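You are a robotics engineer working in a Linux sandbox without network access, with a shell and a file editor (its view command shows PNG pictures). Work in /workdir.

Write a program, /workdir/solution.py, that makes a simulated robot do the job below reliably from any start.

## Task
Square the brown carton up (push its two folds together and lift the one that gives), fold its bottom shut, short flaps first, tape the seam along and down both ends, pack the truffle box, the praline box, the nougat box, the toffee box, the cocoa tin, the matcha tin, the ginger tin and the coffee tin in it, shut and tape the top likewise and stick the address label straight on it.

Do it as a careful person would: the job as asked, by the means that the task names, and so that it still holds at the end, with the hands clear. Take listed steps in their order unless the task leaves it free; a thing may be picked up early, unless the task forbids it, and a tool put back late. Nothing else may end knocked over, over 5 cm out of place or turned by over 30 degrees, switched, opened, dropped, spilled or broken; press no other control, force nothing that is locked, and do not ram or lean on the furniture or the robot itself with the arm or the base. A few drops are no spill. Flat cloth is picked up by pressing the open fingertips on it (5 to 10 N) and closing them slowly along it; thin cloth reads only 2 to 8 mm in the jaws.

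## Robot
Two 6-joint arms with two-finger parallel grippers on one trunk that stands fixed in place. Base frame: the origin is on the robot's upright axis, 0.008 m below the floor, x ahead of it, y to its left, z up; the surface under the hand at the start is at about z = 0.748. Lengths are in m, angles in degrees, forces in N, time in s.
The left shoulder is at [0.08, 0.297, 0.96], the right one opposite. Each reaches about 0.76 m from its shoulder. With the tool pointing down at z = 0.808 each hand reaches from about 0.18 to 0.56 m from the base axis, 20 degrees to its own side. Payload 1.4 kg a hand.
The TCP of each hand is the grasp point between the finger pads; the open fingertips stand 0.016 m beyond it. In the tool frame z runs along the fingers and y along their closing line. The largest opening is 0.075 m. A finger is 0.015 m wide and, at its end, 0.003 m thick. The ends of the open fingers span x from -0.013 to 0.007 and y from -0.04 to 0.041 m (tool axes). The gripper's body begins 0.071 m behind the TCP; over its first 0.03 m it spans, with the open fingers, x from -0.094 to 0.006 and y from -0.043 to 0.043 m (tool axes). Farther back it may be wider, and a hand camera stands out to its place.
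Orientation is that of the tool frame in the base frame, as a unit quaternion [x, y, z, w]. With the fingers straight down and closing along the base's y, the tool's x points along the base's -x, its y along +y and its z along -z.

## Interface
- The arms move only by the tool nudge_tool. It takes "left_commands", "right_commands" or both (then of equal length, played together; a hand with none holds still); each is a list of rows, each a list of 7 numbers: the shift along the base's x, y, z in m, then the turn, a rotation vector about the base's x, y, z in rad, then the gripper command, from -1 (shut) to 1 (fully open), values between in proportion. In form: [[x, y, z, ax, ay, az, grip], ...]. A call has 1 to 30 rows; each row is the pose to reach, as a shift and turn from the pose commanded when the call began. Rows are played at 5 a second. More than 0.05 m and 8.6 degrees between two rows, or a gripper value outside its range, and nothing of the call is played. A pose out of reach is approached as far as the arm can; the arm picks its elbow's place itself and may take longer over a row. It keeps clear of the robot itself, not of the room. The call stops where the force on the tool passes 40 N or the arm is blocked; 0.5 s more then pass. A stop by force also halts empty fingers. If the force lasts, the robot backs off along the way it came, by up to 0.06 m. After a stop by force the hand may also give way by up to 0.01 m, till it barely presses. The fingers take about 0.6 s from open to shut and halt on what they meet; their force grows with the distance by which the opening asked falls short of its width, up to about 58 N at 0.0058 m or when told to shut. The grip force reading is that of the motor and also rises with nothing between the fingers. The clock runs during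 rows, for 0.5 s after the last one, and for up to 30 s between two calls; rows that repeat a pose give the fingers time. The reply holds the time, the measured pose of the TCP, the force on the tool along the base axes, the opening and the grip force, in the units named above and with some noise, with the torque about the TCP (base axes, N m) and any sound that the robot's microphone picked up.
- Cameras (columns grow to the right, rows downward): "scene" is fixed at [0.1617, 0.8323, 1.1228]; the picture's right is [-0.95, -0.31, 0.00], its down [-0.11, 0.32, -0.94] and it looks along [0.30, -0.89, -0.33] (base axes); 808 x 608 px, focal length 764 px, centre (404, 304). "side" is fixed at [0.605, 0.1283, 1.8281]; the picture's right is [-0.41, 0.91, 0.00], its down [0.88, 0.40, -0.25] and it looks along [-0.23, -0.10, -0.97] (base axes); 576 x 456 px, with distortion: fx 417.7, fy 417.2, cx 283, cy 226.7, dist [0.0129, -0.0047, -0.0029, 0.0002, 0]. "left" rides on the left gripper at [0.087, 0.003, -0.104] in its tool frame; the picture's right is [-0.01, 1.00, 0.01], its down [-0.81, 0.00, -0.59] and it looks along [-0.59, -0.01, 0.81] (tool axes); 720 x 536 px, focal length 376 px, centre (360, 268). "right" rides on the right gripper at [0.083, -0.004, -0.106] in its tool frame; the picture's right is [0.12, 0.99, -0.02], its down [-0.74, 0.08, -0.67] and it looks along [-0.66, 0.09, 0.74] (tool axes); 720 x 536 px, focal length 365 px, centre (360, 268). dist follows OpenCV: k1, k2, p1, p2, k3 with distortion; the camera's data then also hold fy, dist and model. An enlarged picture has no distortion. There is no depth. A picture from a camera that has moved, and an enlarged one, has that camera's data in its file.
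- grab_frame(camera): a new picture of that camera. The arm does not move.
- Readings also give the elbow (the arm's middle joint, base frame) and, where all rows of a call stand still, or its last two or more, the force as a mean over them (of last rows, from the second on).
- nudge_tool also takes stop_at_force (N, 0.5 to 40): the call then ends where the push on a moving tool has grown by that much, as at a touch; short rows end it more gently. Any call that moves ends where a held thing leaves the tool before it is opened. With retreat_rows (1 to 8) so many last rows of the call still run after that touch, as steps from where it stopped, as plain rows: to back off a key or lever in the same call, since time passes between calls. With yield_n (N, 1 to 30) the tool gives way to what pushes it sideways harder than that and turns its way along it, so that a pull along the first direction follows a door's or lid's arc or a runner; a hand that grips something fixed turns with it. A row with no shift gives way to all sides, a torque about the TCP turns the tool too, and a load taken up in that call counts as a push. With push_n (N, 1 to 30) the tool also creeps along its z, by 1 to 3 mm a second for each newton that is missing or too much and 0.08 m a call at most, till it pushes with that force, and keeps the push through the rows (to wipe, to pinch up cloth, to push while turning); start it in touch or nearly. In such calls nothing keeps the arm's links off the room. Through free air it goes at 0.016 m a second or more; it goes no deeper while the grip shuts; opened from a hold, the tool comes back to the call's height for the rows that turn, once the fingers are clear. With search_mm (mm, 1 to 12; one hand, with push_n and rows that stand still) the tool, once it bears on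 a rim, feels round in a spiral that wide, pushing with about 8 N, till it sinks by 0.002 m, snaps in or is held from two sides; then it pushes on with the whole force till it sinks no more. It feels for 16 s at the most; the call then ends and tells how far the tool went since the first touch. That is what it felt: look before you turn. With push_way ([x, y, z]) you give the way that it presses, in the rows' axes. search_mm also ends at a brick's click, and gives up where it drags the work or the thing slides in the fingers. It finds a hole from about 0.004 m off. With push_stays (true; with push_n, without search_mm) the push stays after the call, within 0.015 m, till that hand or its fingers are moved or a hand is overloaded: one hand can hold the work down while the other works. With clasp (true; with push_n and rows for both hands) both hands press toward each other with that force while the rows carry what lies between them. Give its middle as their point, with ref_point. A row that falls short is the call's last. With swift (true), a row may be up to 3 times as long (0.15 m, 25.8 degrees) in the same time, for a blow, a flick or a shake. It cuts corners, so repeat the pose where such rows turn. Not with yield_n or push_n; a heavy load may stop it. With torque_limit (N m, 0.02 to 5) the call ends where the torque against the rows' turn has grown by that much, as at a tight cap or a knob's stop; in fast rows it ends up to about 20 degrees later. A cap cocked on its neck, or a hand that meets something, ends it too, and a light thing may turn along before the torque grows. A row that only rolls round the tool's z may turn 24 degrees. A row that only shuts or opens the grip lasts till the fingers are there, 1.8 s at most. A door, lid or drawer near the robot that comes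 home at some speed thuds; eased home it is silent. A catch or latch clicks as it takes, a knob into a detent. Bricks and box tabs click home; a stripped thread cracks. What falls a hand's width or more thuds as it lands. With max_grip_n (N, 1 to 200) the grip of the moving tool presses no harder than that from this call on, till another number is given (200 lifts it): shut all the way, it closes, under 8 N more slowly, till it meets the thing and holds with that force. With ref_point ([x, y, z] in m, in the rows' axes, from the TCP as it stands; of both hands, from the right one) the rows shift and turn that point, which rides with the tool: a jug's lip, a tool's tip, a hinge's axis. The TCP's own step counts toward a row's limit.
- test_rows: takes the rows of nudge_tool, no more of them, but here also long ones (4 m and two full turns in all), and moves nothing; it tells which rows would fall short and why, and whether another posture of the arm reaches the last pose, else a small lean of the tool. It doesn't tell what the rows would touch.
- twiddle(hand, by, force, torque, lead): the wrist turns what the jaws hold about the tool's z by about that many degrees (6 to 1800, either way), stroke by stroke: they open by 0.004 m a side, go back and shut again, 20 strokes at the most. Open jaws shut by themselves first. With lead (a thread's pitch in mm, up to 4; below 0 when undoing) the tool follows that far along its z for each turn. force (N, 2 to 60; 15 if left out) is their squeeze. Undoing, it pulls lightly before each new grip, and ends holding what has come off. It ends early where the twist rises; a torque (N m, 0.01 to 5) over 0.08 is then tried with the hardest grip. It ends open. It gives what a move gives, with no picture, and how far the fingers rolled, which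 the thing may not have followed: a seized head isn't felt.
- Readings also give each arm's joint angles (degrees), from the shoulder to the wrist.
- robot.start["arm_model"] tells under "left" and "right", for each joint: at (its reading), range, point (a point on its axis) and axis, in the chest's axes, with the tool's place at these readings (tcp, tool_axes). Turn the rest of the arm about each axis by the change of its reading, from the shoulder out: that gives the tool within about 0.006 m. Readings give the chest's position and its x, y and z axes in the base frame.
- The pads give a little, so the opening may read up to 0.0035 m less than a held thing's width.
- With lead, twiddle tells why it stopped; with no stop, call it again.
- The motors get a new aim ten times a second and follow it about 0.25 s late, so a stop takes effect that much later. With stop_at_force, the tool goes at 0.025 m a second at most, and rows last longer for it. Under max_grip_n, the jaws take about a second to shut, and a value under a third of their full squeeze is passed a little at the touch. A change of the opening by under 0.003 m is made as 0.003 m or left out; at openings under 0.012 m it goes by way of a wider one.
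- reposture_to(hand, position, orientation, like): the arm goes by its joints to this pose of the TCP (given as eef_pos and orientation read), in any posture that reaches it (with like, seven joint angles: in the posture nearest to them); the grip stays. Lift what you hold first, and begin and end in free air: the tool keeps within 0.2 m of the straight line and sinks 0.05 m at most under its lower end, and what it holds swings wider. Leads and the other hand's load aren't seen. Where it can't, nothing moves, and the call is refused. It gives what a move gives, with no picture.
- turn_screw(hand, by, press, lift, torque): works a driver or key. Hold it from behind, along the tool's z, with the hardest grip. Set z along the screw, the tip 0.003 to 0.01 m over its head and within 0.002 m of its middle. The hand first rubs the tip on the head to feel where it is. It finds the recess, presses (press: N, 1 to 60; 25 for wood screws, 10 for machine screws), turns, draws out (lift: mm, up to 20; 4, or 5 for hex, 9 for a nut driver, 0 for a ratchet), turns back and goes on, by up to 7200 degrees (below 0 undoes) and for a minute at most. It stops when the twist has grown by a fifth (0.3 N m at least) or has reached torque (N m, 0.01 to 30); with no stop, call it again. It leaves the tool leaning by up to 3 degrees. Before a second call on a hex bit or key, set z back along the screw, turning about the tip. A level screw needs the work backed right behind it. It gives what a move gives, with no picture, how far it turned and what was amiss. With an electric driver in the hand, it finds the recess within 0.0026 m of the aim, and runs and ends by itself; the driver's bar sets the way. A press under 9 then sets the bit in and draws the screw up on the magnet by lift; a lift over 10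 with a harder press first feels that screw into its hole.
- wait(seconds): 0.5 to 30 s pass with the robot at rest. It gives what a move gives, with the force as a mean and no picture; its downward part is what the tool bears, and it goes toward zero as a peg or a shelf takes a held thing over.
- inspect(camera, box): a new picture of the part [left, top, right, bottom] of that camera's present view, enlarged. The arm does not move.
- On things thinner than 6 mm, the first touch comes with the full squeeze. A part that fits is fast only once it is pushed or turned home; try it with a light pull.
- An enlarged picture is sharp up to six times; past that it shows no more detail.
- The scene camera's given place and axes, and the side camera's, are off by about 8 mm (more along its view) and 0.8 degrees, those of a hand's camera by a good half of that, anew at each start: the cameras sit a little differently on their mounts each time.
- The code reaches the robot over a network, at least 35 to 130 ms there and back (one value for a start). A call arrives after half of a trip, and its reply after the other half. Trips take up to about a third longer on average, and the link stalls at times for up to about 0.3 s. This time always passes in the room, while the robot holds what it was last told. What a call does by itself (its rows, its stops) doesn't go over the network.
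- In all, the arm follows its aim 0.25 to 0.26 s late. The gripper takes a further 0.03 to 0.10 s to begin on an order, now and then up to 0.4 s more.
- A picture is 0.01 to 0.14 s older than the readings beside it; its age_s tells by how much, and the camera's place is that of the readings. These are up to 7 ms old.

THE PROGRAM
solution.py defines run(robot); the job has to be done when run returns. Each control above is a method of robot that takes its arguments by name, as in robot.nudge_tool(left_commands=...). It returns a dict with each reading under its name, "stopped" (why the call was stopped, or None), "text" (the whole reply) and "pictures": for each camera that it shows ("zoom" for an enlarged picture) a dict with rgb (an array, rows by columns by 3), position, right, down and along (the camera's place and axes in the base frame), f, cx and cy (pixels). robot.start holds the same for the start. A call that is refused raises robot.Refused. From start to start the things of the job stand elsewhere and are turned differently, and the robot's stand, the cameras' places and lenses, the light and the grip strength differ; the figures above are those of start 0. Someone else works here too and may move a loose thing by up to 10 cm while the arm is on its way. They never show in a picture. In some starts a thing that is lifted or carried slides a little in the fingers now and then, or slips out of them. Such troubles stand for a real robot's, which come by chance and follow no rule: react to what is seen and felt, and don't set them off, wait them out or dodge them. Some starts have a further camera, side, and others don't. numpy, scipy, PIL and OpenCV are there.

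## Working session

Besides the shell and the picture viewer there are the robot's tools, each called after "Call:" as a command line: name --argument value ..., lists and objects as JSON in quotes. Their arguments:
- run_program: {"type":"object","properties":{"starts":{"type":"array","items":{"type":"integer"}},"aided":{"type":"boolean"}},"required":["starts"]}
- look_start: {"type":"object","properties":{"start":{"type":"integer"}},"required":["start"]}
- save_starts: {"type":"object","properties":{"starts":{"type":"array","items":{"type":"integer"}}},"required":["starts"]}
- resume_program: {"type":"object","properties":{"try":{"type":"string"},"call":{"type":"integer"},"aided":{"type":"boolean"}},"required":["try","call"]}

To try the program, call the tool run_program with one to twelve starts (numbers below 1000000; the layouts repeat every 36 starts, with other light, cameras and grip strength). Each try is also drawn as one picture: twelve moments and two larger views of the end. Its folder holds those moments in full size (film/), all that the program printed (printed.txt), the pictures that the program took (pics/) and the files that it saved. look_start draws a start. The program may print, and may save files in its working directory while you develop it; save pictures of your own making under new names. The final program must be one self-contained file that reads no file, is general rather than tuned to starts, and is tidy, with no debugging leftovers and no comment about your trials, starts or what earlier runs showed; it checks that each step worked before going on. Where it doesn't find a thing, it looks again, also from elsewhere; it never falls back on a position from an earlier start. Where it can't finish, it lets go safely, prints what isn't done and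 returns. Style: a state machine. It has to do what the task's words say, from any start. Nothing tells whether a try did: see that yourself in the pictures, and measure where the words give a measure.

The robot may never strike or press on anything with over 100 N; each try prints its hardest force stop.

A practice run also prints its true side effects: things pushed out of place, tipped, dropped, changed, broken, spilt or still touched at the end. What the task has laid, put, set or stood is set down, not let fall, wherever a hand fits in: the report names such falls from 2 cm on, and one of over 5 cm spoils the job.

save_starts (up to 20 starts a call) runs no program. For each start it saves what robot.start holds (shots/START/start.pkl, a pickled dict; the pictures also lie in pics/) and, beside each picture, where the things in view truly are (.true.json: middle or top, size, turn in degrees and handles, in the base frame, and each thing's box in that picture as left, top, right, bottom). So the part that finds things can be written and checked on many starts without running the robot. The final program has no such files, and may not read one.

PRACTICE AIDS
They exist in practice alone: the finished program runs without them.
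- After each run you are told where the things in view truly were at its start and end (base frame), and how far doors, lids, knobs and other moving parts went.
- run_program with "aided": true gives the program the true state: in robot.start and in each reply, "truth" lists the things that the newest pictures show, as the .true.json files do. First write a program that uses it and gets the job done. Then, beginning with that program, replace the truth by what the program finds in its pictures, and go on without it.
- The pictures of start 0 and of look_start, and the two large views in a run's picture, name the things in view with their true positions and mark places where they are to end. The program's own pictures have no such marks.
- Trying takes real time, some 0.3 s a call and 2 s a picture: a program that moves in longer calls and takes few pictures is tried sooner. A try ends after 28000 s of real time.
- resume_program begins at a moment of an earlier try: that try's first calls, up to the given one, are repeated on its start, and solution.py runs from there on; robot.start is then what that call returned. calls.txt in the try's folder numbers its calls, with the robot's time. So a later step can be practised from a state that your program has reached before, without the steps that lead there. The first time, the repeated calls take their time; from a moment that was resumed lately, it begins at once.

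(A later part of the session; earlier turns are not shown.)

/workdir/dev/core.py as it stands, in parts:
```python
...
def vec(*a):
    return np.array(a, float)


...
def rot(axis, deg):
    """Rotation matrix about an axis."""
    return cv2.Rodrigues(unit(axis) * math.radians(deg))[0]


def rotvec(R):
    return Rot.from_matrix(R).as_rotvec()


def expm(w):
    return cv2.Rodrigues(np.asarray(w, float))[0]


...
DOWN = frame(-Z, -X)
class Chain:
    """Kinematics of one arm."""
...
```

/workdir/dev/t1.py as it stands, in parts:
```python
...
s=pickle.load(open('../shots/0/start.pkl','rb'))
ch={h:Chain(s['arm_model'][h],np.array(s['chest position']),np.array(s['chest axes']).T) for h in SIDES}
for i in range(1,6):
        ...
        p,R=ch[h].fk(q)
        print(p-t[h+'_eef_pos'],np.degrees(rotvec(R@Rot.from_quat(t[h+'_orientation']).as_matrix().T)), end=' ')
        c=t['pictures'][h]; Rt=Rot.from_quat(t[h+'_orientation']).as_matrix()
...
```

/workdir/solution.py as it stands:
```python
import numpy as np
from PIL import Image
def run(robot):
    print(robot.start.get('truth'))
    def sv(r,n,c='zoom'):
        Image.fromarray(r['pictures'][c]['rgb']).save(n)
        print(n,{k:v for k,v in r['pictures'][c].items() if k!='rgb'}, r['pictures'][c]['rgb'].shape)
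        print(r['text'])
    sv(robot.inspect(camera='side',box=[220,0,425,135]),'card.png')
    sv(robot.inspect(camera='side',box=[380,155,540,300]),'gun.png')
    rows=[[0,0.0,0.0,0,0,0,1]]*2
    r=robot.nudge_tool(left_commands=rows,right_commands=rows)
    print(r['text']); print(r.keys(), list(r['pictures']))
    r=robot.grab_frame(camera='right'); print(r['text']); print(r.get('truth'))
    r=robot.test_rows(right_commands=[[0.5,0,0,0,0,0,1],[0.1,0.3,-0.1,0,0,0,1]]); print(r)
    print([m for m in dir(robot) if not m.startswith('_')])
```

```bash
cd /workdir/dev && grep -c "'box'" ../runs/002_start1/printed.txt; cat > t2.py <<'E'
from core import *
import pickle, json
from scipy.optimize import least_squares
np.set_printoptions(precision=1,suppress=True,linewidth=170)
def pts_of(t):
    c=np.array(t['centre']); s=np.array(t['size'])/2
    if 'tin' in t['name']:
        a=np.linspace(0,2*np.pi,48); r=0.0232
        return np.array([[r*np.cos(x),r*np.sin(x),z] for x in a for z in(-s[2],s[2])])+c
    P=np.array([[i*s[0],j*s[1],k*s[2]] for i in(-1,1) for j in(-1,1) for k in(-1,1)])
    return P@rot(Z,t['yaw']).T+c
def fit(c,things):
    R0=np.column_stack([c['right'],c['down'],c['along']]); p0=c['position']
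    H,W=c['rgb'].shape[:2]
    obs=[(pts_of(t),np.array(t['box'],float)) for t in things if 'box' in t and t['name'].split()[-1] in('box','tin')]
    obs=[o for o in obs if o[1][0]>1 and o[1][1]>1 and o[1][2]<W-2 and o[1][3]<H-2]
    if len(obs)<5: return None
    def res(x):
        R=expm(x[:3])@R0; p=p0+x[3:6]; o=[]
        for P,b in obs:
            Q=(P-p)@R; u=Q[:,:2]/Q[:,2:]*c['f']+[c['cx'],c['cy']]
            o+=list(np.r_[u.min(0),u.max(0)]-b)
        return np.array(o)
    r=least_squares(res,np.zeros(6),loss='soft_l1',f_scale=1,x_scale=[.01]*3+[.003]*3)
    r=least_squares(res,r.x,loss='cauchy',f_scale=0.7,x_scale=[.01]*3+[.003]*3)
    return r.x,np.median(np.abs(res(r.x))),len(obs)
for i in list(range(18))+list(range(36,54)):
    s=pickle.load(open(f'../shots/{i}/start.pkl','rb'))
    for h in ('left',):
        c=s['pictures'][h]
        f=fit(c,json.load(open(f'../shots/{i}/pics/000_{h}.true.json'))['things'])
        if f is None: continue
        x,e,n=f
        tcp=np.array(s[h+'_eef_pos']); d=c['position']+x[3:]+expm(x[:3])@(tcp-c['position'])-tcp
        print(i,h,n,'res %.2f'%e,'rot',np.degrees(x[:3]),'cam',x[3:]*1e3,'tcp',d*1e3,'q',np.array(s[h+'_joint angles']))
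E
python3 t2.py
```

```text
0
0 left 8 res 0.34 rot [-1.2 -2.4 -0.4] cam [-10.2   3.8  -1.8] tcp [-5.9  1.1  2.1] q [  9.5   4.4   0.  104.   71.7  89.7   9.5]
1 left 7 res 0.33 rot [ 1.3  1.  -3.7] cam [-0.3  4.5 -0.4] tcp [-3.1  1.4 -2.2] q [-7.2 17.2  0.  90.6 72.3 90.5 -7.6]
2 left 6 res 0.25 rot [-2.3 -1.7  0. ] cam [ 6.4  3.8 -5.2] tcp [ 9.4 -0.2 -2.5] q [-54.3   1.7   0.  104.2  73.5  90.5 -54.2]
3 left 7 res 0.39 rot [ 1.3 -3.9 -0.7] cam [-10.8   7.1  -3.5] tcp [-4.   8.6  1.7] q [-14.7  15.4   0.   94.8  70.9  90.2 -15.2]
4 left 7 res 0.35 rot [-1.5 -1.   1.2] cam [-7.  -5.9  3.3] tcp [-5.  -6.8  5.1] q [ -6.5  -2.9   0.  112.1  70.7  90.3  -6.8]
5 left 8 res 0.37 rot [0.9 2.1 0.3] cam [ 1.8  0.6 -0.9] tcp [-2.1  2.7 -3.9] q [-1.5  6.3  0.  87.5 86.1 90.3 -1.5]
6 left 7 res 0.32 rot [ 2.1  1.5 -5.7] cam [ 4.   7.8 -3.4] tcp [ 1.   4.  -5.6] q [  5.8  -0.4   0.  106.   74.3  90.8   5.8]
7 left 8 res 0.39 rot [-0.1 -1.4  0.4] cam [2.5 3.1 0. ] tcp [5.  3.5 2. ] q [ 3.3 19.8  0.  87.1 73.3 90.2  3.3]
8 left 8 res 0.26 rot [ 0.2 -1.1  4.2] cam [-5.3 -7.   5.3] tcp [-2.7 -0.5  6.9] q [-5.1  6.9  0.  92.3 80.8 89.6 -5.5]
9 left 5 res 0.22 rot [ 4.   2.3 -3.5] cam [10.6  4.6  2.4] tcp [ 5.7  6.9 -1.6] q [19.2 17.8  0.  87.3 74.5 90.2 19.2]
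10 left 5 res 0.42 rot [-0.7  3.4  0.2] cam [  0.9 -11.    6.5] tcp [ -5.3 -12.    1.7] q [-46.2   4.    0.   93.7  81.7  90.7 -46.1]
11 left 6 res 0.38 rot [1.1 2.9 1.1] cam [ -0.9 -15.1   8.1] tcp [ -6.  -11.5   4. ] q [-45.9   3.4   0.   92.5  83.7  90.5 -45.9]
12 left 6 res 0.41 rot [ 1.6 -0.3 -0.2] cam [  3.8  -2.5 -12.6] tcp [  4.4   0.1 -12.3] q [-1.4 12.   0.  96.8 71.1 90.3 -1.9]
13 left 7 res 0.35 rot [2.3 2.5 0.5] cam [10.4  0.8  4.4] tcp [6.  5.7 0.8] q [ 11.4   7.    0.  103.2  69.5  90.   11.4]
14 left 8 res 0.29 rot [-1.  -6.  -1.4] cam [-8.9  0.2 -6.1] tcp [ 1.2 -3.7  3. ] q [ 8.8 14.8  0.  89.1 76.4 89.9  8.7]
15 left 8 res 0.33 rot [ 1.  -2.   1.3] cam [ 5.7 -6.2 -7.8] tcp [ 9.4 -2.7 -5.1] q [12.2  7.9  0.  89.4 82.9 89.8 11.7]
16 left 7 res 0.35 rot [-0.2 -2.2 -1. ] cam [-2.4  1.5 -0.6] tcp [ 1.5 -0.4  2.8] q [  1.2  -5.6   0.  106.9  78.9  90.2   1.2]
17 left 7 res 0.34 rot [ 0.6 -0.8 -3. ] cam [-1.4  0.3  2.1] tcp [-0.2 -2.9  3.2] q [ -5.6  -5.2   0.  108.5  76.7  90.3  -5.5]
36 left 5 res 0.35 rot [ 0.3 -3.7 -0.9] cam [-3.   0.9 -5.5] tcp [3.4 0.1 0.1] q [ 0.1 11.   0.  96.5 72.7 90.2  0.2]
37 left 7 res 0.29 rot [ 2.  -0.3 -3.6] cam [4.5 6.6 7.3] tcp [4.2 4.9 7.3] q [23.6  3.4  0.  92.8 83.8 90.2 23.6]
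38 left 6 res 0.29 rot [-2.1 -1.5  0. ] cam [ 4.8  0.3 -5.6] tcp [ 7.5 -3.5 -3. ] q [-54.2   1.6   0.  101.7  76.1  90.5 -54.1]
39 left 8 res 0.21 rot [ 1.2 -4.7 -0.3] cam [-6.3  1.7 -3.8] tcp [2.  3.4 2.6] q [-11.3   1.9   0.  110.3  68.7  90.1 -11.8]
40 left 6 res 0.40 rot [-1.9 -1.2  1.1] cam [ 1.1 -0.1  2. ] tcp [ 3.3 -1.9  3.9] q [  6.1   0.2   0.  109.2  70.7  90.2   6.1]
41 left 7 res 0.24 rot [ 1.3  1.7 -0.4] cam [0.3 2.5 2.5] tcp [-2.8  4.2  0.1] q [  2.   -4.7   0.  103.7  80.9  90.    2. ]
42 left 5 res 0.33 rot [-0.6  2.7 -6.3] cam [4.4 3.6 8.3] tcp [-1.4 -6.8  4.5] q [-47.5   3.4   0.   91.7  84.3  90.7 -47.4]
43 left 8 res 0.30 rot [ 0.1 -0.3  0.3] cam [-1.9  0.1 13.7] tcp [-1.3  0.7 14.1] q [13.   9.   0.  90.9 80.2 90.2 13. ]
44 left 8 res 0.35 rot [ 0.6 -1.8  4.9] cam [ -7.3 -13.8  -3.3] tcp [-4.  -4.8 -0.4] q [  1.4  -5.1   0.  102.   83.1  90.2   1.4]
46 left 7 res 0.34 rot [3.7 1.8 0.5] cam [ 16.5 -10.9   1.5] tcp [13.2 -3.3 -1.8] q [ 7.1  1.4  0.  98.2 80.2 90.7  7.2]
47 left 7 res 0.31 rot [3.6 0.4 0.6] cam [ 6.6 -4.6 -0.6] tcp [ 5.9  3.1 -1.1] q [12.9  8.8  0.  93.  78.2 90.2 12.9]
48 left 7 res 0.41 rot [ 1.   0.1 -0.5] cam [-5.7 -1.5  1.5] tcp [-5.9 -0.4  1.3] q [-10.4   7.1   0.   97.9  75.   90.3 -10.8]
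49 left 7 res 0.46 rot [ 1.6  2.7 -0.2] cam [ 4.  -4.6  6.3] tcp [-1.  -2.   2.1] q [-4.9 14.1  0.  95.  70.8 90.3 -5.3]
50 left 7 res 0.32 rot [-1.2 -6.5 -1.4] cam [ -8.3  -1.9 -15.5] tcp [ 2.6 -6.3 -5.1] q [15.5 21.2  0.  80.8 78.1 90.3 15.4]
52 left 8 res 0.30 rot [ 0.4 -1.7 -0.4] cam [-9.   3.3 -1.7] tcp [-6.1  3.4  0.7] q [-13.8  -6.2   0.   99.4  86.9  90.2 -13.7]
53 left 7 res 0.43 rot [ 0.6  0.  -2.7] cam [-3.8  4.1  6.6] tcp [-4.3  1.   6.5] q [-21.9   8.1   0.  100.1  71.8  90.7 -21.8]
```

```bash
cd /workdir/dev && cat > xlib.py <<'E'

import pickle, os, time
from PIL import Image
np.set_printoptions(precision=4, suppress=True, linewidth=170)


class Hand:
    def __init__(s, name, r, model):
        s.name = name
        s.chain = Chain(model[name], vec(0, 0, .96), np.eye(3))
        s.read(r)
        s.cp, s.cR, s.grip = s.p.copy(), s.R.copy(), (1.0 if s.w > .07 else -1.0)

    def read(s, r):
        n = s.name
        s.p = np.array(r[n + '_eef_pos']); s.R = Rot.from_quat(r[n + '_orientation']).as_matrix()
        s.q = np.radians(r[n + '_joint angles'])[Chain.USED]
        s.f = np.array(r.get(n + '_mean force', r[n + '_ft_force'])); s.w = r[n + '_gripper_width']
        s.gf = r[n + '_gripper_force']; s.tq = np.array(r[n + '_torque'])


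class Bot:
    def __init__(s, robot, model=None):
        s.r = robot
        s.model = robot.start.get('arm_model') or model
        s.L = Hand('left', robot.start, s.model); s.Rh = Hand('right', robot.start, s.model)
        s.h = dict(left=s.L, right=s.Rh); s.n = 0; s.log = []; s.t = robot.start['time']
        s.truth = {}; s.tr(robot.start)

    def tr(s, r):
        s.last = {t['name']: t for t in r.get('truth') or []}
        s.truth.update(s.last)

    def call(s, name, **k):
        s.n += 1
        r = getattr(s.r, name)(**k)
        if 'left_eef_pos' in r:
            for h in s.h.values(): h.read(r)
            s.t = r['time']
        s.tr(r)
        return r

    def go(s, left=None, right=None, step=.03, turn=6, hold=0, say=True, **k):
        """left/right: list of (p, R, grip) way points; None keeps the last."""
        ways = {n: w for n, w in (('left', left), ('right', right)) if w}
        cur = {n: (s.h[n].cp, s.h[n].cR, s.h[n].grip) for n in ways}
        rows = {n: [] for n in ways}
        for i in range(max(len(w) for w in ways.values())):
            nxt = {}
            m = 1
            for n, w in ways.items():
                t = list(w[min(i, len(w) - 1)]) + [None, None]
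                nxt[n] = tuple(c if a is None else a for a, c in zip(t[:3], cur[n]))
                m = max(m, math.ceil(np.linalg.norm(nxt[n][0] - cur[n][0]) / step - 1e-6), math.ceil(np.degrees(np.linalg.norm(rotvec(nxt[n][1] @ cur[n][1].T))) / turn - 1e-6))
            for n in ways:
                w = rotvec(nxt[n][1] @ cur[n][1].T)
                for j in range(1, m + 1):
                    rows[n].append((cur[n][0] + (nxt[n][0] - cur[n][0]) * j / m, expm(w * j / m) @ cur[n][1], nxt[n][2]))
            cur = nxt
        for n in ways: rows[n] += [rows[n][-1]] * hold
        N = len(rows[n])
        for a in range(0, N, 24):
            kw = {}
            for n in ways:
                h = s.h[n]
                kw[n + '_commands'] = [[*map(float, p - h.cp), *map(float, rotvec(R @ h.cR.T)), float(g)] for p, R, g in rows[n][a:a + 24]]
            r = s.call('nudge_tool', **kw, **k)
            extra = [l for l in r['text'].split('\n') if not (l.startswith(('left_', 'right_', 'chest', 'time')) or 'joints allow' in l)]
            for n in ways:
                h = s.h[n]
                h.cp, h.cR, h.grip = rows[n][a:a + 24][-1]
                if r['stopped'] or 'push_n' in k: h.cp, h.cR = h.p.copy(), h.R.copy()
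            if extra or r['stopped']: print('  !!', s.n, r['stopped'], extra)
            if r['stopped']: break
        if say:
            for n in ways:
                h = s.h[n]; p, R, g = rows[n][-1]
                print(f'#{s.n} t{s.t:.0f} {n[0]} p', h.p, 'err', np.round((h.p - p) * 1e3, 1), np.round(np.degrees(rotvec(h.R @ R.T)), 1), 'F', np.round(h.f, 1), 'w %.4f gf %.0f' % (h.w, h.gf), 'q', np.round(np.degrees(h.q)).astype(int))
        return r

    def pic(s, cam, name=None, box=None):
        r = s.call('inspect', camera=cam, box=[int(b) for b in box]) if box is not None else s.call('grab_frame', camera=cam)
        c = dict(r['pictures']['zoom' if box is not None else cam])
        rec = {k: v for k, v in c.items() if k != 'rgb'}
        rec.update(cam=cam, n=s.n, name=name, truth=dict(s.last), **{n: dict(p=h.p, R=h.R, q=h.q, cp=h.cp, cR=h.cR, w=h.w, f=h.f) for n, h in s.h.items()})
        s.log.append(rec); pickle.dump(s.log, open('log.pkl', 'wb'))
        if name: Image.fromarray(c['rgb']).save(name + '.png')
        return c

    def zoom(s, cam, base, P, rad, name):
        """Enlarge round the point P; base is a picture of that camera at this pose."""
        Q = np.array([base[k] for k in ('right', 'down', 'along')]) @ (P - base['position'])
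        u = Q[:2] / Q[2] * base['f'] + [base['cx'], base['cy']]; r = rad / Q[2] * base['f']
        H, W = base['rgb'].shape[:2]
        return s.pic(cam, name, [max(0, u[0] - r * 1.3), max(0, u[1] - r), min(W, u[0] + r * 1.3), min(H, u[1] + r)])

    def show(s, tag=''):
        o = []
        for n, t in s.last.items():
            if 'now' in t: o.append('%s %.0f' % (n.replace('brown carton ', ''), t['now']))
            elif n == 'brown carton': o.append('C %s yaw %s tilt %s' % (t['centre'], t['yaw'], t['tilt']))
        print('  TRUTH', tag, '; '.join(o))

    def keep(s, tag):
        print('KEEP', tag, 'call', s.n)
        pickle.dump(dict(model=s.model, truth=s.truth, n=s.n, h={n: (h.cp, h.cR, h.grip) for n, h in s.h.items()}, extra=getattr(s, 'extra', None)), open(f'keep_{tag}.pkl', 'wb'))


def down(yaw=0, lean=0, az=0):
    """Fingers down, turned by yaw, leaning outward by lean toward the bearing az."""
    return rot(rot(Z, az) @ Y, -lean) @ rot(Z, yaw) @ DOWN
E
cat > mk.sh <<'E'
#!/bin/bash
cd /workdir/dev; cat core.py xlib.py "$@" > ../solution.py; python3 -m py_compile ../solution.py && rm -rf ../__pycache__
E
chmod +x mk.sh
cat > e1.py <<'E'

def run(robot):
    print(os.getcwd(), os.path.exists('/workdir/dev/core.py'))
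    b=Bot(robot); t0=time.time()
    nose=vec(.625,-.385,.77)
    views=[(vec(.56,-.385,.87),down(0,10)),(vec(.60,-.30,.87),down(-70,15)),(vec(.58,-.45,.89),down(60,15)),(vec(.56,-.36,.84),down(0,35))]
    b.go(right=[(vec(.45,-.38,.93),down(0,10))])
    for i,(p,R) in enumerate(views):
        b.go(right=[(p,R)],hold=2)
        c=b.pic('right',f'v{i}')
        b.zoom('right',c,nose,.06,f'z{i}')
    b.go(right=[(vec(.45,-.38,.93),down(0,10))])
    b.go(right=[(vec(.38,-.48,.89),down(-25,0))],hold=2)
    c=b.pic('right','feed')
    print('real',time.time()-t0,'sim',b.t)
    for i,(p,R) in enumerate([(vec(.36,.3,.95),down()),(vec(.40,.3,.95),down()),(vec(.36,.3,.95),down()),(vec(.36,.3,.90),down()),(vec(.36,.3,.95),down()),(vec(.36,.34,.95),down()),(vec(.36,.3,.95),down()),(vec(.365,.3,.95),down()),(vec(.37,.3,.95),down())]):
        b.go(left=[(p,R)],hold=0)
    print('real',time.time()-t0,'sim',b.t)
E
./mk.sh e1.py
```

```text
(no output)
```

Call:
run_program --starts '[1]'

```text
start 1: the program ran to its end; ended at 26 s after 25 calls; force stops 0; side effects: none; picture: runs/004_start1/film.png
truly, at the start (base frame, m): brown carton middle [0.449, 0.033, 0.741], turned -77.0 degrees; truffle box middle [0.644, 0.073, 0.757], turned 122.0 degrees; brown carton inside top [0.406, 0.023, 0.823], turned -77.0 degrees; praline box middle [0.416, 0.324, 0.757], turned 47.0 degrees; nougat box middle [0.547, 0.418, 0.757], turned -84.0 degrees; toffee box middle [0.671, 0.206, 0.757], turned -5.0 degrees; cocoa tin middle [0.755, 0.239, 0.758], turned -164.0 degrees; matcha tin middle [0.541, 0.311, 0.758], turned -94.0 degrees; ginger tin middle [0.357, 0.407, 0.758], turned -153.0 degrees; coffee tin middle [0.512, 0.193, 0.758], turned 143.0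 degrees; address label middle [0.443, -0.511, 0.814], turned -115.0 degrees; label feeder middle [0.473, -0.525, 0.777], turned -115.0 degrees; red tape gun middle [0.495, -0.345, 0.768], turned -4.0 degrees; brown carton right bottom flap middle [0.407, -0.177, 0.744], turned to -0.0 degrees (shut 90.0, open 0.0); brown carton back bottom flap middle [0.395, -0.143, 0.751], turned to 0.0 degrees (shut 90.0, open 0.0); brown carton left wall middle [0.442, 0.067, 0.748], turned to 2.0 degrees (shut 90.0, open 0.0)
truly, at the end (base frame, m): brown carton middle [0.449, 0.033, 0.741], turned -77.0 degrees; truffle box middle [0.644, 0.073, 0.757], turned 122.0 degrees; brown carton inside top [0.406, 0.023, 0.823], turned -77.0 degrees; praline box middle [0.416, 0.324, 0.757], turned 47.0 degrees; nougat box middle [0.547, 0.418, 0.757], turned -84.0 degrees; toffee box middle [0.671, 0.206, 0.757], turned -5.0 degrees; cocoa tin middle [0.755, 0.239, 0.758], turned -164.0 degrees; matcha tin middle [0.541, 0.311, 0.758], turned -94.0 degrees; ginger tin middle [0.357, 0.407, 0.758], turned -153.0 degrees; coffee tin middle [0.512, 0.193, 0.758], turned 143.0 degrees; address label middle [0.443, -0.511, 0.814], turned -115.0 degrees; red tape gun middle [0.495, -0.345, 0.768], turned -4.0 degrees; label feeder middle [0.473, -0.525, 0.777], turned -115.0 degrees; brown carton back bottom flap middle [0.395, -0.143, 0.751], turned to 0.0 degrees (shut 90.0, open 0.0); brown carton back wall middle [0.484, -0.123, 0.751], turned to 178.0 degrees (shut 90.0, open 0.0); brown carton left wall middle [0.442, 0.067, 0.748], turned to 2.0 degrees (shut 90.0, open 0.0)
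truly, parts that move: brown carton right bottom flap turns from 90 (shut) to 0 (open) degrees: -0 at the start, -0 to -0 on the way, -0 at the end; brown carton back bottom flap turns from 90 (shut) to 0 (open) degrees: 0 at the start, 0 to 0 on the way, 0 at the end; brown carton left wall turns from 90 (shut) to 0 (open) degrees: 2 at the start, 2 to 2 on the way, 2 at the end; brown carton back wall turns from 90 (shut) to 0 (open) degrees: 178 at the start, 178 to 178 on the way, 178 at the end; brown carton back top flap turns from 90 (shut) to 0 (open) degrees: 0 at the start, 0 to 0 on the way, 0 at the end; brown carton right wall turns from 90 (shut) to 0 (open) degrees: 2 at the start, 2 to 2 on the way, 2 at the end; brown carton right top flap turns from 90 (shut) to 0 (open) degrees: -0 at the start, -0 to -0 on the way, -0 at the end
/workdir/runs/004_start1 True
#1 t2 r p [ 0.4457 -0.379   0.9313] err [-4.3  1.   1.3] [0.  0.2 0. ] F [-4.   0.4 -1.1] w 0.0750 gf 0 q [-11  28  80  63  88 -11]
#2 t4 r p [ 0.5603 -0.384   0.8784] err [0.3 1.  8.4] [ 0.1 -0.9  0. ] F [-3.7  0.4 -0.6] w 0.0750 gf 0 q [-9 64 29 76 88 -9]
#5 t8 r p [ 0.5985 -0.3011  0.8682] err [-1.5 -1.1 -1.8] [0.1 0.4 0.3] F [ 5.7 -0.6  0.4] w 0.0750 gf 0 q [-5 57 46 62 89 65]
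  !! 8 None ["right hand out of reach, approached as far as the arm can: row 8 (row 8: the arm can't take that pose from this posture; short by 0.008 m and 6.0 degrees)"]
#8 t10 r p [ 0.5915 -0.3441  0.8761] err [ 11.5 105.9 -13.9] [ 22.8  -0.  -85.6] F [-3.8  1.   0.5] w 0.0750 gf 0 q [-7 70 18 77 88 22]
#11 t14 r p [ 0.5722 -0.2584  0.8232] err [ 12.2 101.6 -16.8] [ 50.5   0.7 -72.8] F [ 3.4 -0.1 -1.1] w 0.0750 gf 0 q [  0  36 104   5  90  88]
#14 t16 r p [ 0.4601 -0.2748  0.912 ] err [ 10.1 105.2 -18. ] [ 15.    0.6 -87.2] F [-3.3  0.6 -2.4] w 0.0750 gf 0 q [-3 22 95 54 89 86]
#15 t18 r p [ 0.3919 -0.3759  0.8767] err [ 11.9 104.1 -13.3] [  0.1  -0.  -88.3] F [0.3 0.1 0.2] w 0.0750 gf 0 q [-20  18 108  54  90  93]
real 17.750012159347534 sim 17.9
#17 t19 l p [0.36   0.3009 0.9486] err [ 0.   0.9 -1.4] [ 0.1  0.2 -0.1] F [5.5 0.5 0.9] w 0.0750 gf 0 q [ 0 16 93 71 90  0]
#18 t20 l p [0.3977 0.3001 0.9494] err [-2.3  0.1 -0.6] [ 0.1 -0.3 -0. ] F [-4.6 -0.4 -0.9] w 0.0750 gf 0 q [ 0 24 82 74 90  0]
#19 t21 l p [0.3607 0.2998 0.9492] err [ 0.7 -0.2 -0.8] [ 0.1  0.1 -0. ] F [3.6 0.8 1.1] w 0.0750 gf 0 q [ 0 16 93 71 90  0]
#20 t22 l p [0.3599 0.3012 0.9034] err [-0.1  1.2  3.4] [ 0.1 -0.5  0.1] F [0.6 0.4 1.4] w 0.0750 gf 0 q [  0  17 102  60  90   0]
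#21 t23 l p [0.3578 0.3006 0.9448] err [-2.2  0.6 -5.2] [0.1 0.3 0.1] F [-2.3  0.  -1.2] w 0.0750 gf 0 q [ 0 16 94 70 90  0]
#22 t24 l p [0.358  0.3394 0.9481] err [-2.  -0.6 -1.9] [0.1 0.1 0.1] F [-0.5  0.  -0.4] w 0.0750 gf 0 q [-6 16 93 71 90 -6]
#23 t25 l p [0.3595 0.3018 0.9485] err [-0.5  1.8 -1.5] [ 0.1  0.2 -0. ] F [-2.5  0.1 -0.6] w 0.0750 gf 0 q [ 0 16 93 71 90  0]
#24 t26 l p [0.3639 0.3017 0.9501] err [-1.1  1.7  0.1] [ 0.1 -0.2 -0. ] F [-4.5 -0.8 -2.4] w 0.0750 gf 0 q [ 0 17 92 71 90  0]
#25 t26 l p [0.3688 0.3014 0.9495] err [-1.2  1.4 -0.5] [ 0.1 -0.2 -0. ] F [-3.2  0.4 -2.6] w 0.0750 gf 0 q [ 0 18 91 71 90  0]
real 23.92606496810913 sim 26.2
```

```bash
cd /workdir/dev && cat > grid.py <<'E'
import sys, cv2, numpy as np
# usage: grid.py cols width files...   -> /tmp/g.png
cols,w=int(sys.argv[1]),int(sys.argv[2]); ims=[]
for f in sys.argv[3:]:
    im=cv2.imread(f)
    if im is None: print('missing',f); continue
    h=int(w*0.75); s=min(w/im.shape[1],h/im.shape[0]); im=cv2.resize(im,None,fx=s,fy=s,interpolation=cv2.INTER_AREA)
    g=np.mean(im)
    if g<95: im=(255*(im/255.)**0.75).astype(np.uint8)
    c=np.zeros((h,w,3),np.uint8); c[:im.shape[0],:im.shape[1]]=im[:h,:w]
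    cv2.putText(c,f.split('/')[-1][:-4],(4,16),0,.55,(0,255,255),1,cv2.LINE_AA); ims.append(c)
while len(ims)%cols: ims.append(np.zeros_like(ims[0]))
cv2.imwrite('/tmp/g.png',np.vstack([np.hstack(ims[i:i+cols]) for i in range(0,len(ims),cols)]))
E
cd ../runs/004_start1 && python3 ../../dev/grid.py 3 600 v0.png z0.png z1.png z2.png z3.png feed.png
```

```text
(no output)
```

View /tmp/g.png

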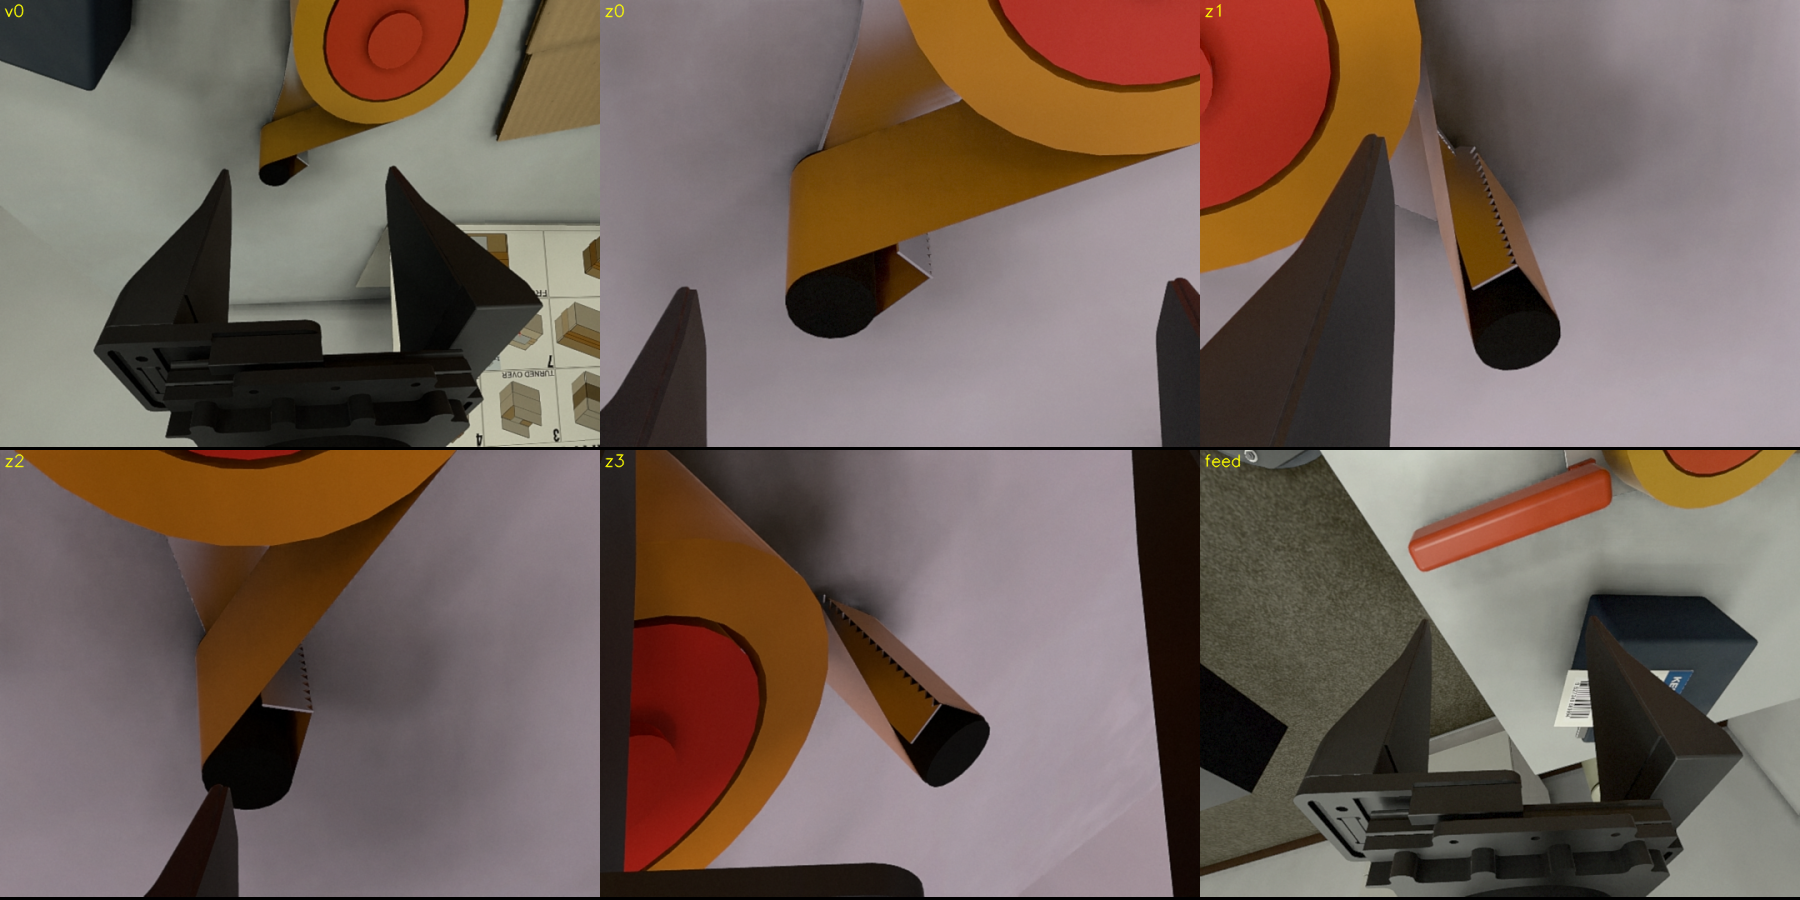

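```bash
cd /workdir/dev && python3 - <<'E'
s=open('xlib.py').read()
s=s.replace("""        N = len(rows[n])
""","""        N = len(rows[n])
        for n in ways:
            q = s.h[n].q
            for j, (p, R, g) in enumerate(rows[n]):
                q, e = s.h[n].chain.ik(p, R, q)
                if e > .002: raise RuntimeError(f'{n} row {j}/{N} out of reach {p} {e:.3f} q {np.degrees(q)}')
""")
s=s.replace("if r['stopped'] or 'push_n' in k:","if r['stopped'] or 'push_n' in k or n + ' hand out of reach' in r['text']:")
s+='''

def tip(p, R, g=None):
    """TCP way point that puts the middle of the shut fingertips at p."""
    return (np.asarray(p, float) - R @ vec(-.003, 0, .016), R, g)
'''
open('xlib.py','w').write(s)
E
cat > e2.py <<'E'

def run(robot):
    b=Bot(robot); t0=time.time()
    zt=.748; x=.387
    RL=rot(X,-22)@DOWN; RR=rot(X,22)@DOWN
    b.go(left=[tip((x,.178,.88),RL,-1)],right=[tip((x,-.255,.88),RR,-1)])
    b.go(left=[tip((x,.178,.77),RL)],right=[tip((x,-.255,.77),RR)],hold=1)
    for z in (.76,.752,.746,.74,.734):
        b.go(left=[tip((x,.178,z),RL)],right=[tip((x,-.255,z),RR)],hold=2)
    b.pic('scene','a0'); b.pic('left','a0l'); b.pic('right','a0r')
    z=.742
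    for d in (.012,.024,.032,.04):
        b.go(left=[tip((x,.178-d*.6,z),RL)],right=[tip((x,-.255+d,z),RR)],hold=2,step=.005)
    b.pic('scene','a1'); b.show(); b.pic('right','a1r')
    b.keep('push')
    for i,a in enumerate((10,20,35,50,70,90)):
        a0=[0,10,20,35,50,70][i]
        b.go(right=[tip((x,-.07-.147*math.cos(math.radians(t)),zt+.147*math.sin(math.radians(t))),RR) for t in np.linspace(a0,a,5)[1:]],hold=2,step=.01)
        b.pic('scene',f'b{a}'); b.show(a)
    b.pic('side','c'); b.show()
    b.keep('sq')
    print('real',time.time()-t0,'sim',b.t)
E
./mk.sh e2.py
```

```text
(no output)
```

Call:
run_program --starts '[0]' --aided true

```text
start 0: the program ran to its end; ended at 33 s after 29 calls; force stops 0; side effects: order carton right is still touched; order carton left is still touched; picture: runs/005_start0/film.png
truly, at the start (base frame, m): brown carton middle [0.387, 0.045, 0.749], turned -89.0 degrees; truffle box middle [0.423, 0.257, 0.766], turned -152.0 degrees; brown carton inside top [0.343, 0.044, 0.831], turned -89.0 degrees; praline box middle [0.328, 0.382, 0.766], turned 79.0 degrees; nougat box middle [0.602, 0.26, 0.766], turned 83.0 degrees; toffee box middle [0.51, 0.197, 0.766], turned -107.0 degrees; cocoa tin middle [0.322, 0.272, 0.766], turned 84.0 degrees; matcha tin middle [0.476, 0.336, 0.766], turned -6.0 degrees; ginger tin middle [0.392, 0.38, 0.766], turned 173.0 degrees; coffee tin middle [0.311, 0.206, 0.766], turned 79.0 degrees; address label middle [0.366, -0.559, 0.823], turned -68.0 degrees; brown carton back bottom flap middle [0.3, -0.117, 0.759], turned to 0.0 degrees (shut 90.0, open 0.0); brown carton front bottom flap middle [0.296, 0.043, 0.749], turned to 0.0 degrees (shut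 90.0, open 0.0); brown carton left bottom flap middle [0.299, 0.078, 0.756], turned to 0.0 degrees (shut 90.0, open 0.0); brown carton back wall middle [0.391, -0.115, 0.759], turned to 178.0 degrees (shut 90.0, open 0.0); brown carton left wall middle [0.387, 0.08, 0.756], turned to 2.0 degrees (shut 90.0, open 0.0)
truly, at the end (base frame, m): brown carton middle [0.385, 0.059, 0.792], turned -91.0 degrees; truffle box middle [0.423, 0.257, 0.766], turned -152.0 degrees; brown carton inside top [0.341, 0.09, 0.868], turned -91.0 degrees; praline box middle [0.328, 0.382, 0.766], turned 79.0 degrees; nougat box middle [0.602, 0.26, 0.766], turned 83.0 degrees; toffee box middle [0.51, 0.197, 0.766], turned -107.0 degrees; cocoa tin middle [0.322, 0.272, 0.766], turned 84.0 degrees; matcha tin middle [0.476, 0.336, 0.766], turned -6.0 degrees; ginger tin middle [0.392, 0.38, 0.766], turned 173.0 degrees; coffee tin middle [0.311, 0.206, 0.766], turned 79.0 degrees; address label middle [0.366, -0.559, 0.823], turned -68.0 degrees; brown carton left wall middle [0.386, 0.094, 0.785], turned to 2.0 degrees (shut 90.0, open 0.0); brown carton right wall middle [0.381, -0.121, 0.866], turned to 2.0 degrees (shut 90.0, open 0.0); brown carton left bottom flap middle [0.298, 0.096, 0.785], turned to 0.0 degrees (shut 90.0, open 0.0); brown carton left top flap middle [0.473, 0.092, 0.785], turned to 0.0 degrees (shut 90.0, open 0.0); brown carton back wall middle [0.382, -0.086, 0.86], turned to 178.0 degrees (shut 90.0, open 0.0)
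truly, parts that move: brown carton back bottom flap turns from 90 (shut) to 0 (open) degrees: 0 at the start, 0 to 0 on the way, 0 at the end; brown carton front bottom flap turns from 90 (shut) to 0 (open) degrees: 0 at the start, 0 to 0 on the way, 0 at the end; brown carton left bottom flap turns from 90 (shut) to 0 (open) degrees: 0 at the start, 0 to 0 on the way, 0 at the end; brown carton back wall turns from 90 (shut) to 0 (open) degrees: 178 at the start, 178 to 178 on the way, 178 at the end; brown carton left wall turns from 90 (shut) to 0 (open) degrees: 2 at the start, 2 to 2 on the way, 2 at the end; brown carton left top flap turns from 90 (shut) to 0 (open) degrees: 0 at the start, 0 to 0 on the way, 0 at the end; brown carton right wall turns from 90 (shut) to 0 (open) degrees: 2 at the start, 2 to 2 on the way, 2 at the end; brown carton right bottom flap turns from 90 (shut) to 0 (open) degrees: -0 at the start, -0 to -0 on the way, -0 at the end
#13 t16 l p [0.3845 0.1802 0.7623] err [ 0.5 15.4  5.5] [2.2 0.5 0.6] F [-1.5  6.   6.7] w 0.0000 gf 43 q [ 10  39 108  30  70  11]
#13 t16 r p [ 0.3886 -0.2486  0.7634] err [  4.6 -19.6   6.6] [-3.5 -0.3 -0.8] F [ 0.2 -6.1  6.6] w 0.0000 gf 42 q [  0  39 108  33  72   0]
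#14 t17 l p [0.3873 0.163  0.7628] err [3.3 3.  6. ] [ 0.9 -1.  -0.2] F [0.4 0.7 1.4] w 0.0000 gf 43 q [ 12  39 108  28  70  12]
#14 t17 r p [ 0.3903 -0.2382  0.7637] err [  6.3 -17.2   6.9] [-3.4 -1.  -0.8] F [ 1.  -5.2  5.6] w 0.0000 gf 43 q [  1  38 108  32  71   2]
  TRUTH  C [0.388, 0.041, 0.749] yaw -89.0 tilt 0; right wall 2; left wall 2; back wall 178; right bottom flap -0
KEEP push call 16
#17 t20 r p [ 0.3834 -0.2349  0.7822] err [ -0.6 -14.1  -6.2] [-3.   0.3 -0.2] F [ 1.3 -2.8 -1.8] w 0.0000 gf 43 q [  2  36 108  36  71   2]
  TRUTH 10 C [0.387, 0.043, 0.755] yaw -90.0 tilt 3; left wall 2; right wall 2; back wall 178; right bottom flap -0; left top flap 0
#19 t22 r p [ 0.3823 -0.2318  0.8053] err [ -1.7 -17.7  -7.8] [-3.7  0.4 -0. ] F [-0.4 -4.7 -1.5] w 0.0000 gf 42 q [  2  32 107  40  72   3]
  TRUTH 20 C [0.386, 0.044, 0.761] yaw -90.0 tilt 6; left wall 2; right wall 2; back wall 178; left top flap 0; right bottom flap -0
#21 t24 r p [ 0.382  -0.2247  0.8391] err [ -2.  -28.3  -8.1] [-6.   0.5 -0.1] F [ 0.  -7.7 -1.2] w 0.0000 gf 43 q [  4  28 104  47  74   5]
  TRUTH 35 C [0.386, 0.046, 0.771] yaw -90.0 tilt 11; left wall 2; right wall 2; left top flap 0; left bottom flap 0; back wall 178
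#23 t27 r p [ 0.3818 -0.2147  0.8659] err [ -2.2 -44.2  -9.5] [-9.7  0.7 -0.3] F [ -0.9 -11.4   0.9] w 0.0000 gf 42 q [  8  26 100  53  78   8]
  TRUTH 50 C [0.386, 0.048, 0.779] yaw -91.0 tilt 15; left wall 2; right wall 2; left top flap 0; left bottom flap 0; back wall 178
#25 t30 r p [ 0.3798 -0.2005  0.8931] err [ -4.2 -74.2  -7.9] [-16.2   1.   -0.7] F [ -1.  -17.2   4.3] w 0.0000 gf 43 q [13 25 94 60 84 14]
  TRUTH 70 C [0.385, 0.053, 0.787] yaw -91.0 tilt 19; left wall 2; right wall 2; left bottom flap 0; left top flap 0; back wall 178
#27 t32 r p [ 0.3774 -0.1851  0.9073] err [  -6.6 -109.1   -2.5] [-23.6   1.   -1.3] F [ -2.3 -24.2   7.4] w 0.0000 gf 43 q [18 26 89 66 91 20]
  TRUTH 90 C [0.385, 0.059, 0.792] yaw -91.0 tilt 22; left wall 2; right wall 2; left bottom flap 0; left top flap 0; back wall 178
  TRUTH  C [0.385, 0.059, 0.792] yaw -91.0 tilt 22; left wall 2; right wall 2; left bottom flap 0; left top flap 0; back wall 178
KEEP sq call 29
real 43.226725578308105 sim 32.5
```

```bash
cd /workdir/runs/005_start0 && head -16 printed.txt; python3 ../../dev/grid.py 3 500 a0.png a0l.png a0r.png a1r.png b35.png b90.png
```

```text
#1 t2 l p [0.3803 0.184  0.8951] err [-3.7  0.   0.3] [ 0.6  0.4 -0.2] F [-3.3 -0.4 -0.8] w 0.0000 gf 42 q [ 9 24 98 55 69  9]
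#1 t2 r p [ 0.3808 -0.2603  0.8952] err [-3.2  0.7  0.4] [-0.3 -0.4  0. ] F [-5.1  0.8 -0.9] w 0.0000 gf 43 q [-3 24 98 59 68 -4]
#2 t4 l p [0.3841 0.1827 0.787 ] err [ 0.1 -1.3  2.2] [ 0.5 -0.2 -0.2] F [ 0.  -0.4  0.5] w 0.0000 gf 43 q [  9  35 108  33  69   9]
#2 t4 r p [ 0.3847 -0.2612  0.7854] err [ 0.7 -0.2  0.6] [-0.4 -0.1 -0. ] F [-2.2  0.6  0.5] w 0.0000 gf 43 q [ -4  36 107  38  68  -4]
#3 t5 l p [0.3846 0.183  0.7781] err [ 0.6 -1.   3.3] [ 0.5 -0.  -0.2] F [0.1 0.  1.1] w 0.0000 gf 42 q [  9  37 108  32  69   9]
#3 t5 r p [ 0.386  -0.2613  0.7767] err [ 2.  -0.3  1.9] [-0.4 -0.1 -0. ] F [0.1 0.2 1. ] w 0.0000 gf 43 q [ -4  38 107  37  68  -4]
#4 t6 l p [0.3842 0.183  0.7694] err [ 0.2 -1.   2.6] [ 0.5 -0.  -0.2] F [ 0.3 -0.5  1.2] w 0.0000 gf 42 q [  9  38 108  30  69   9]
#4 t6 r p [ 0.3859 -0.2612  0.7689] err [ 1.9 -0.2  2.1] [-0.4 -0.1 -0. ] F [-0.7  0.2  1.3] w 0.0000 gf 43 q [ -4  39 107  36  68  -4]
#5 t8 l p [0.3847 0.1833 0.7629] err [ 0.7 -0.7  2.1] [ 0.4 -0.  -0.1] F [ 0.3 -0.5  1.3] w 0.0000 gf 42 q [  9  39 108  29  69   9]
#5 t8 r p [ 0.3862 -0.2613  0.7638] err [ 2.2 -0.3  3. ] [-0.4 -0.1 -0. ] F [-0.7 -0.2  2.8] w 0.0000 gf 43 q [ -4  39 107  35  68  -4]
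#6 t9 l p [0.385  0.183  0.7625] err [ 1.  -1.   7.7] [ 0.3 -0.   0. ] F [-2.1  0.4  3.8] w 0.0000 gf 43 q [  8  39 108  29  68   9]
#6 t9 r p [ 0.3865 -0.2609  0.7633] err [2.5 0.1 8.5] [-0.3 -0.2 -0. ] F [-0.2 -0.4  5.2] w 0.0000 gf 43 q [ -4  39 107  34  68  -4]
#7 t10 l p [0.3848 0.1827 0.7623] err [ 0.8 -1.3 13.5] [-0.1  0.1 -0. ] F [-2.2  1.3  7.3] w 0.0000 gf 43 q [  8  39 108  29  68   9]
#7 t10 r p [ 0.3868 -0.2606  0.7629] err [ 2.8  0.4 14.1] [ 0.1 -0.2 -0.2] F [-1.2 -1.2  8.1] w 0.0000 gf 43 q [ -4  40 107  34  68  -4]
#11 t13 l p [0.3842 0.1816 0.7624] err [0.2 4.8 5.6] [0.1 0.3 0.3] F [-0.5  2.5  3.2] w 0.0000 gf 43 q [  9  39 108  29  68  10]
#11 t13 r p [ 0.3865 -0.2586  0.7634] err [ 2.5 -9.6  6.6] [-0.9  0.  -0.7] F [ 2.6 -4.8  5.4] w 0.0000 gf 42 q [ -3  39 108  34  69  -2]
```

View /tmp/g.png

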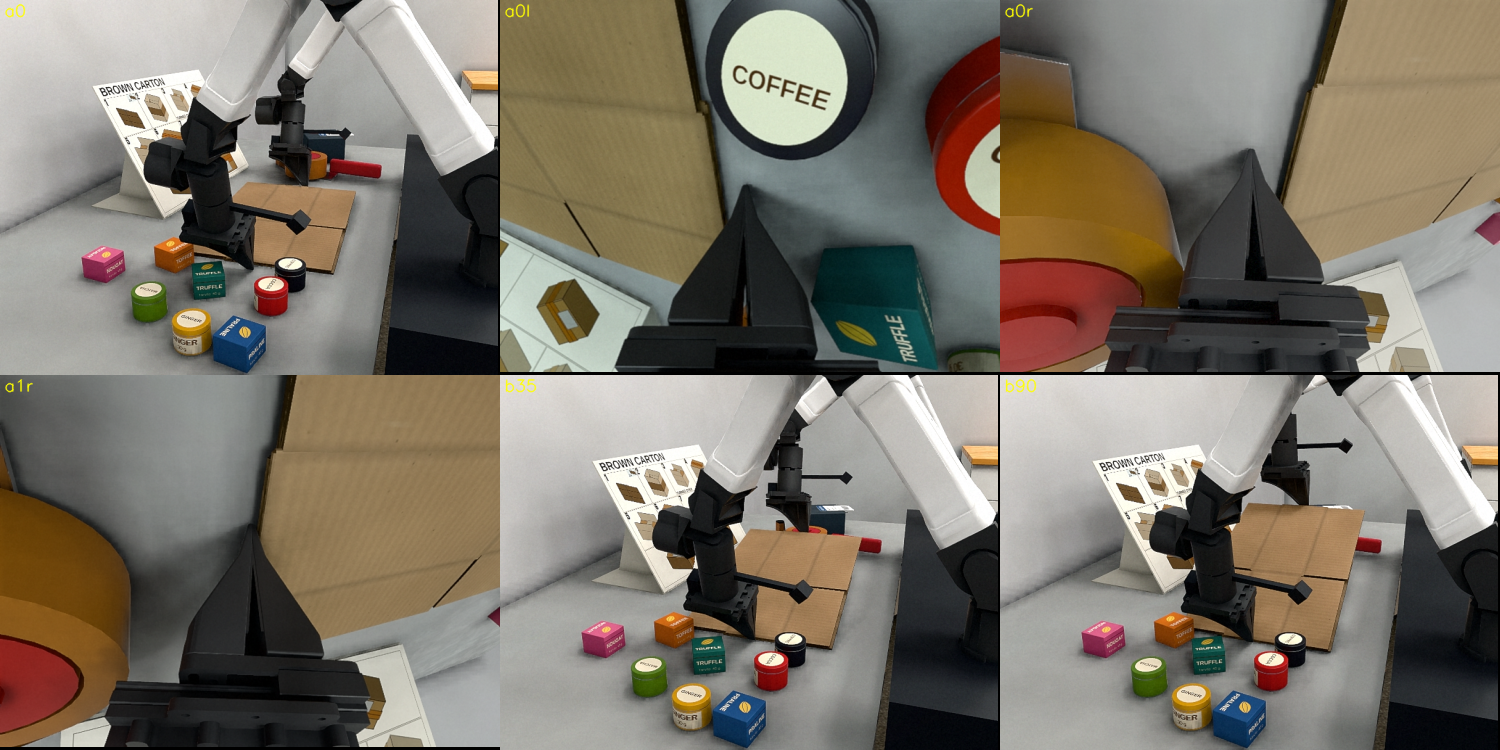

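```bash
cd /workdir/dev && cat >> xlib.py <<'E'


KP = vec(80, 80, 80, 10, 10, 10)


def loaded(h, p, R, F, at=vec(-.003, 0, .016), g=None):
    """Command that holds the TCP at (p, R) while it pushes with F at the tool point `at`."""
    q, e = h.chain.ik(p, R, h.q)
    _, _, J = h.chain.jac(q)
    F = np.asarray(F, float)
    pc, Rc = h.chain.fk(q + J.T @ np.r_[F, np.cross(R @ at, F)] / KP)
    return (pc, Rc, g)


def resume(robot, path):
    k = pickle.load(open(path, 'rb'))
    b = Bot(robot, k['model'])
    b.truth = {**k['truth'], **b.truth}; b.n = k['n']; b.extra = k['extra']
    for n, (p, R, g) in k['h'].items(): b.h[n].cp, b.h[n].cR, b.h[n].grip = p, R, g
    return b


def stiff(h):
    qc, e = h.chain.ik(h.cp, h.cR, h.q); q, _ = h.chain.ik(h.p, h.R, h.q)
    tau = -h.chain.jac(q)[2].T @ np.r_[h.f, h.tq]
    print('   dq', np.round(np.degrees(qc - q), 2), 'tau', np.round(tau, 2), 'K', np.round(tau / (qc - q + 1e-9)))
E
cat > e3.py <<'E'

def run(robot):
    b=resume(robot,'/workdir/runs/005_start0/keep_push.pkl')
    print(list(robot.start))
    zt=.748; x=.387
    RL=rot(X,-22)@DOWN; RR=rot(X,22)@DOWN
    pl=tip((x,.157,.747),RL)[0]; pr=tip((x,-.232,.748),RR)[0]
    for F in (8,14,20,25,30,34,37):
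        b.go(left=[loaded(b.L,pl,RL,(0,-F,-2))],right=[loaded(b.Rh,pr,RR,(0,F,0))],hold=4,step=.005,turn=2)
        stiff(b.L); stiff(b.Rh)
        b.pic('scene',f'b{F}'); b.show(F)
        if b.truth['brown carton left wall']['now']>10: break
    b.pic('side','c'); b.show()
E
./mk.sh e3.py
```

```text
(no output)
```

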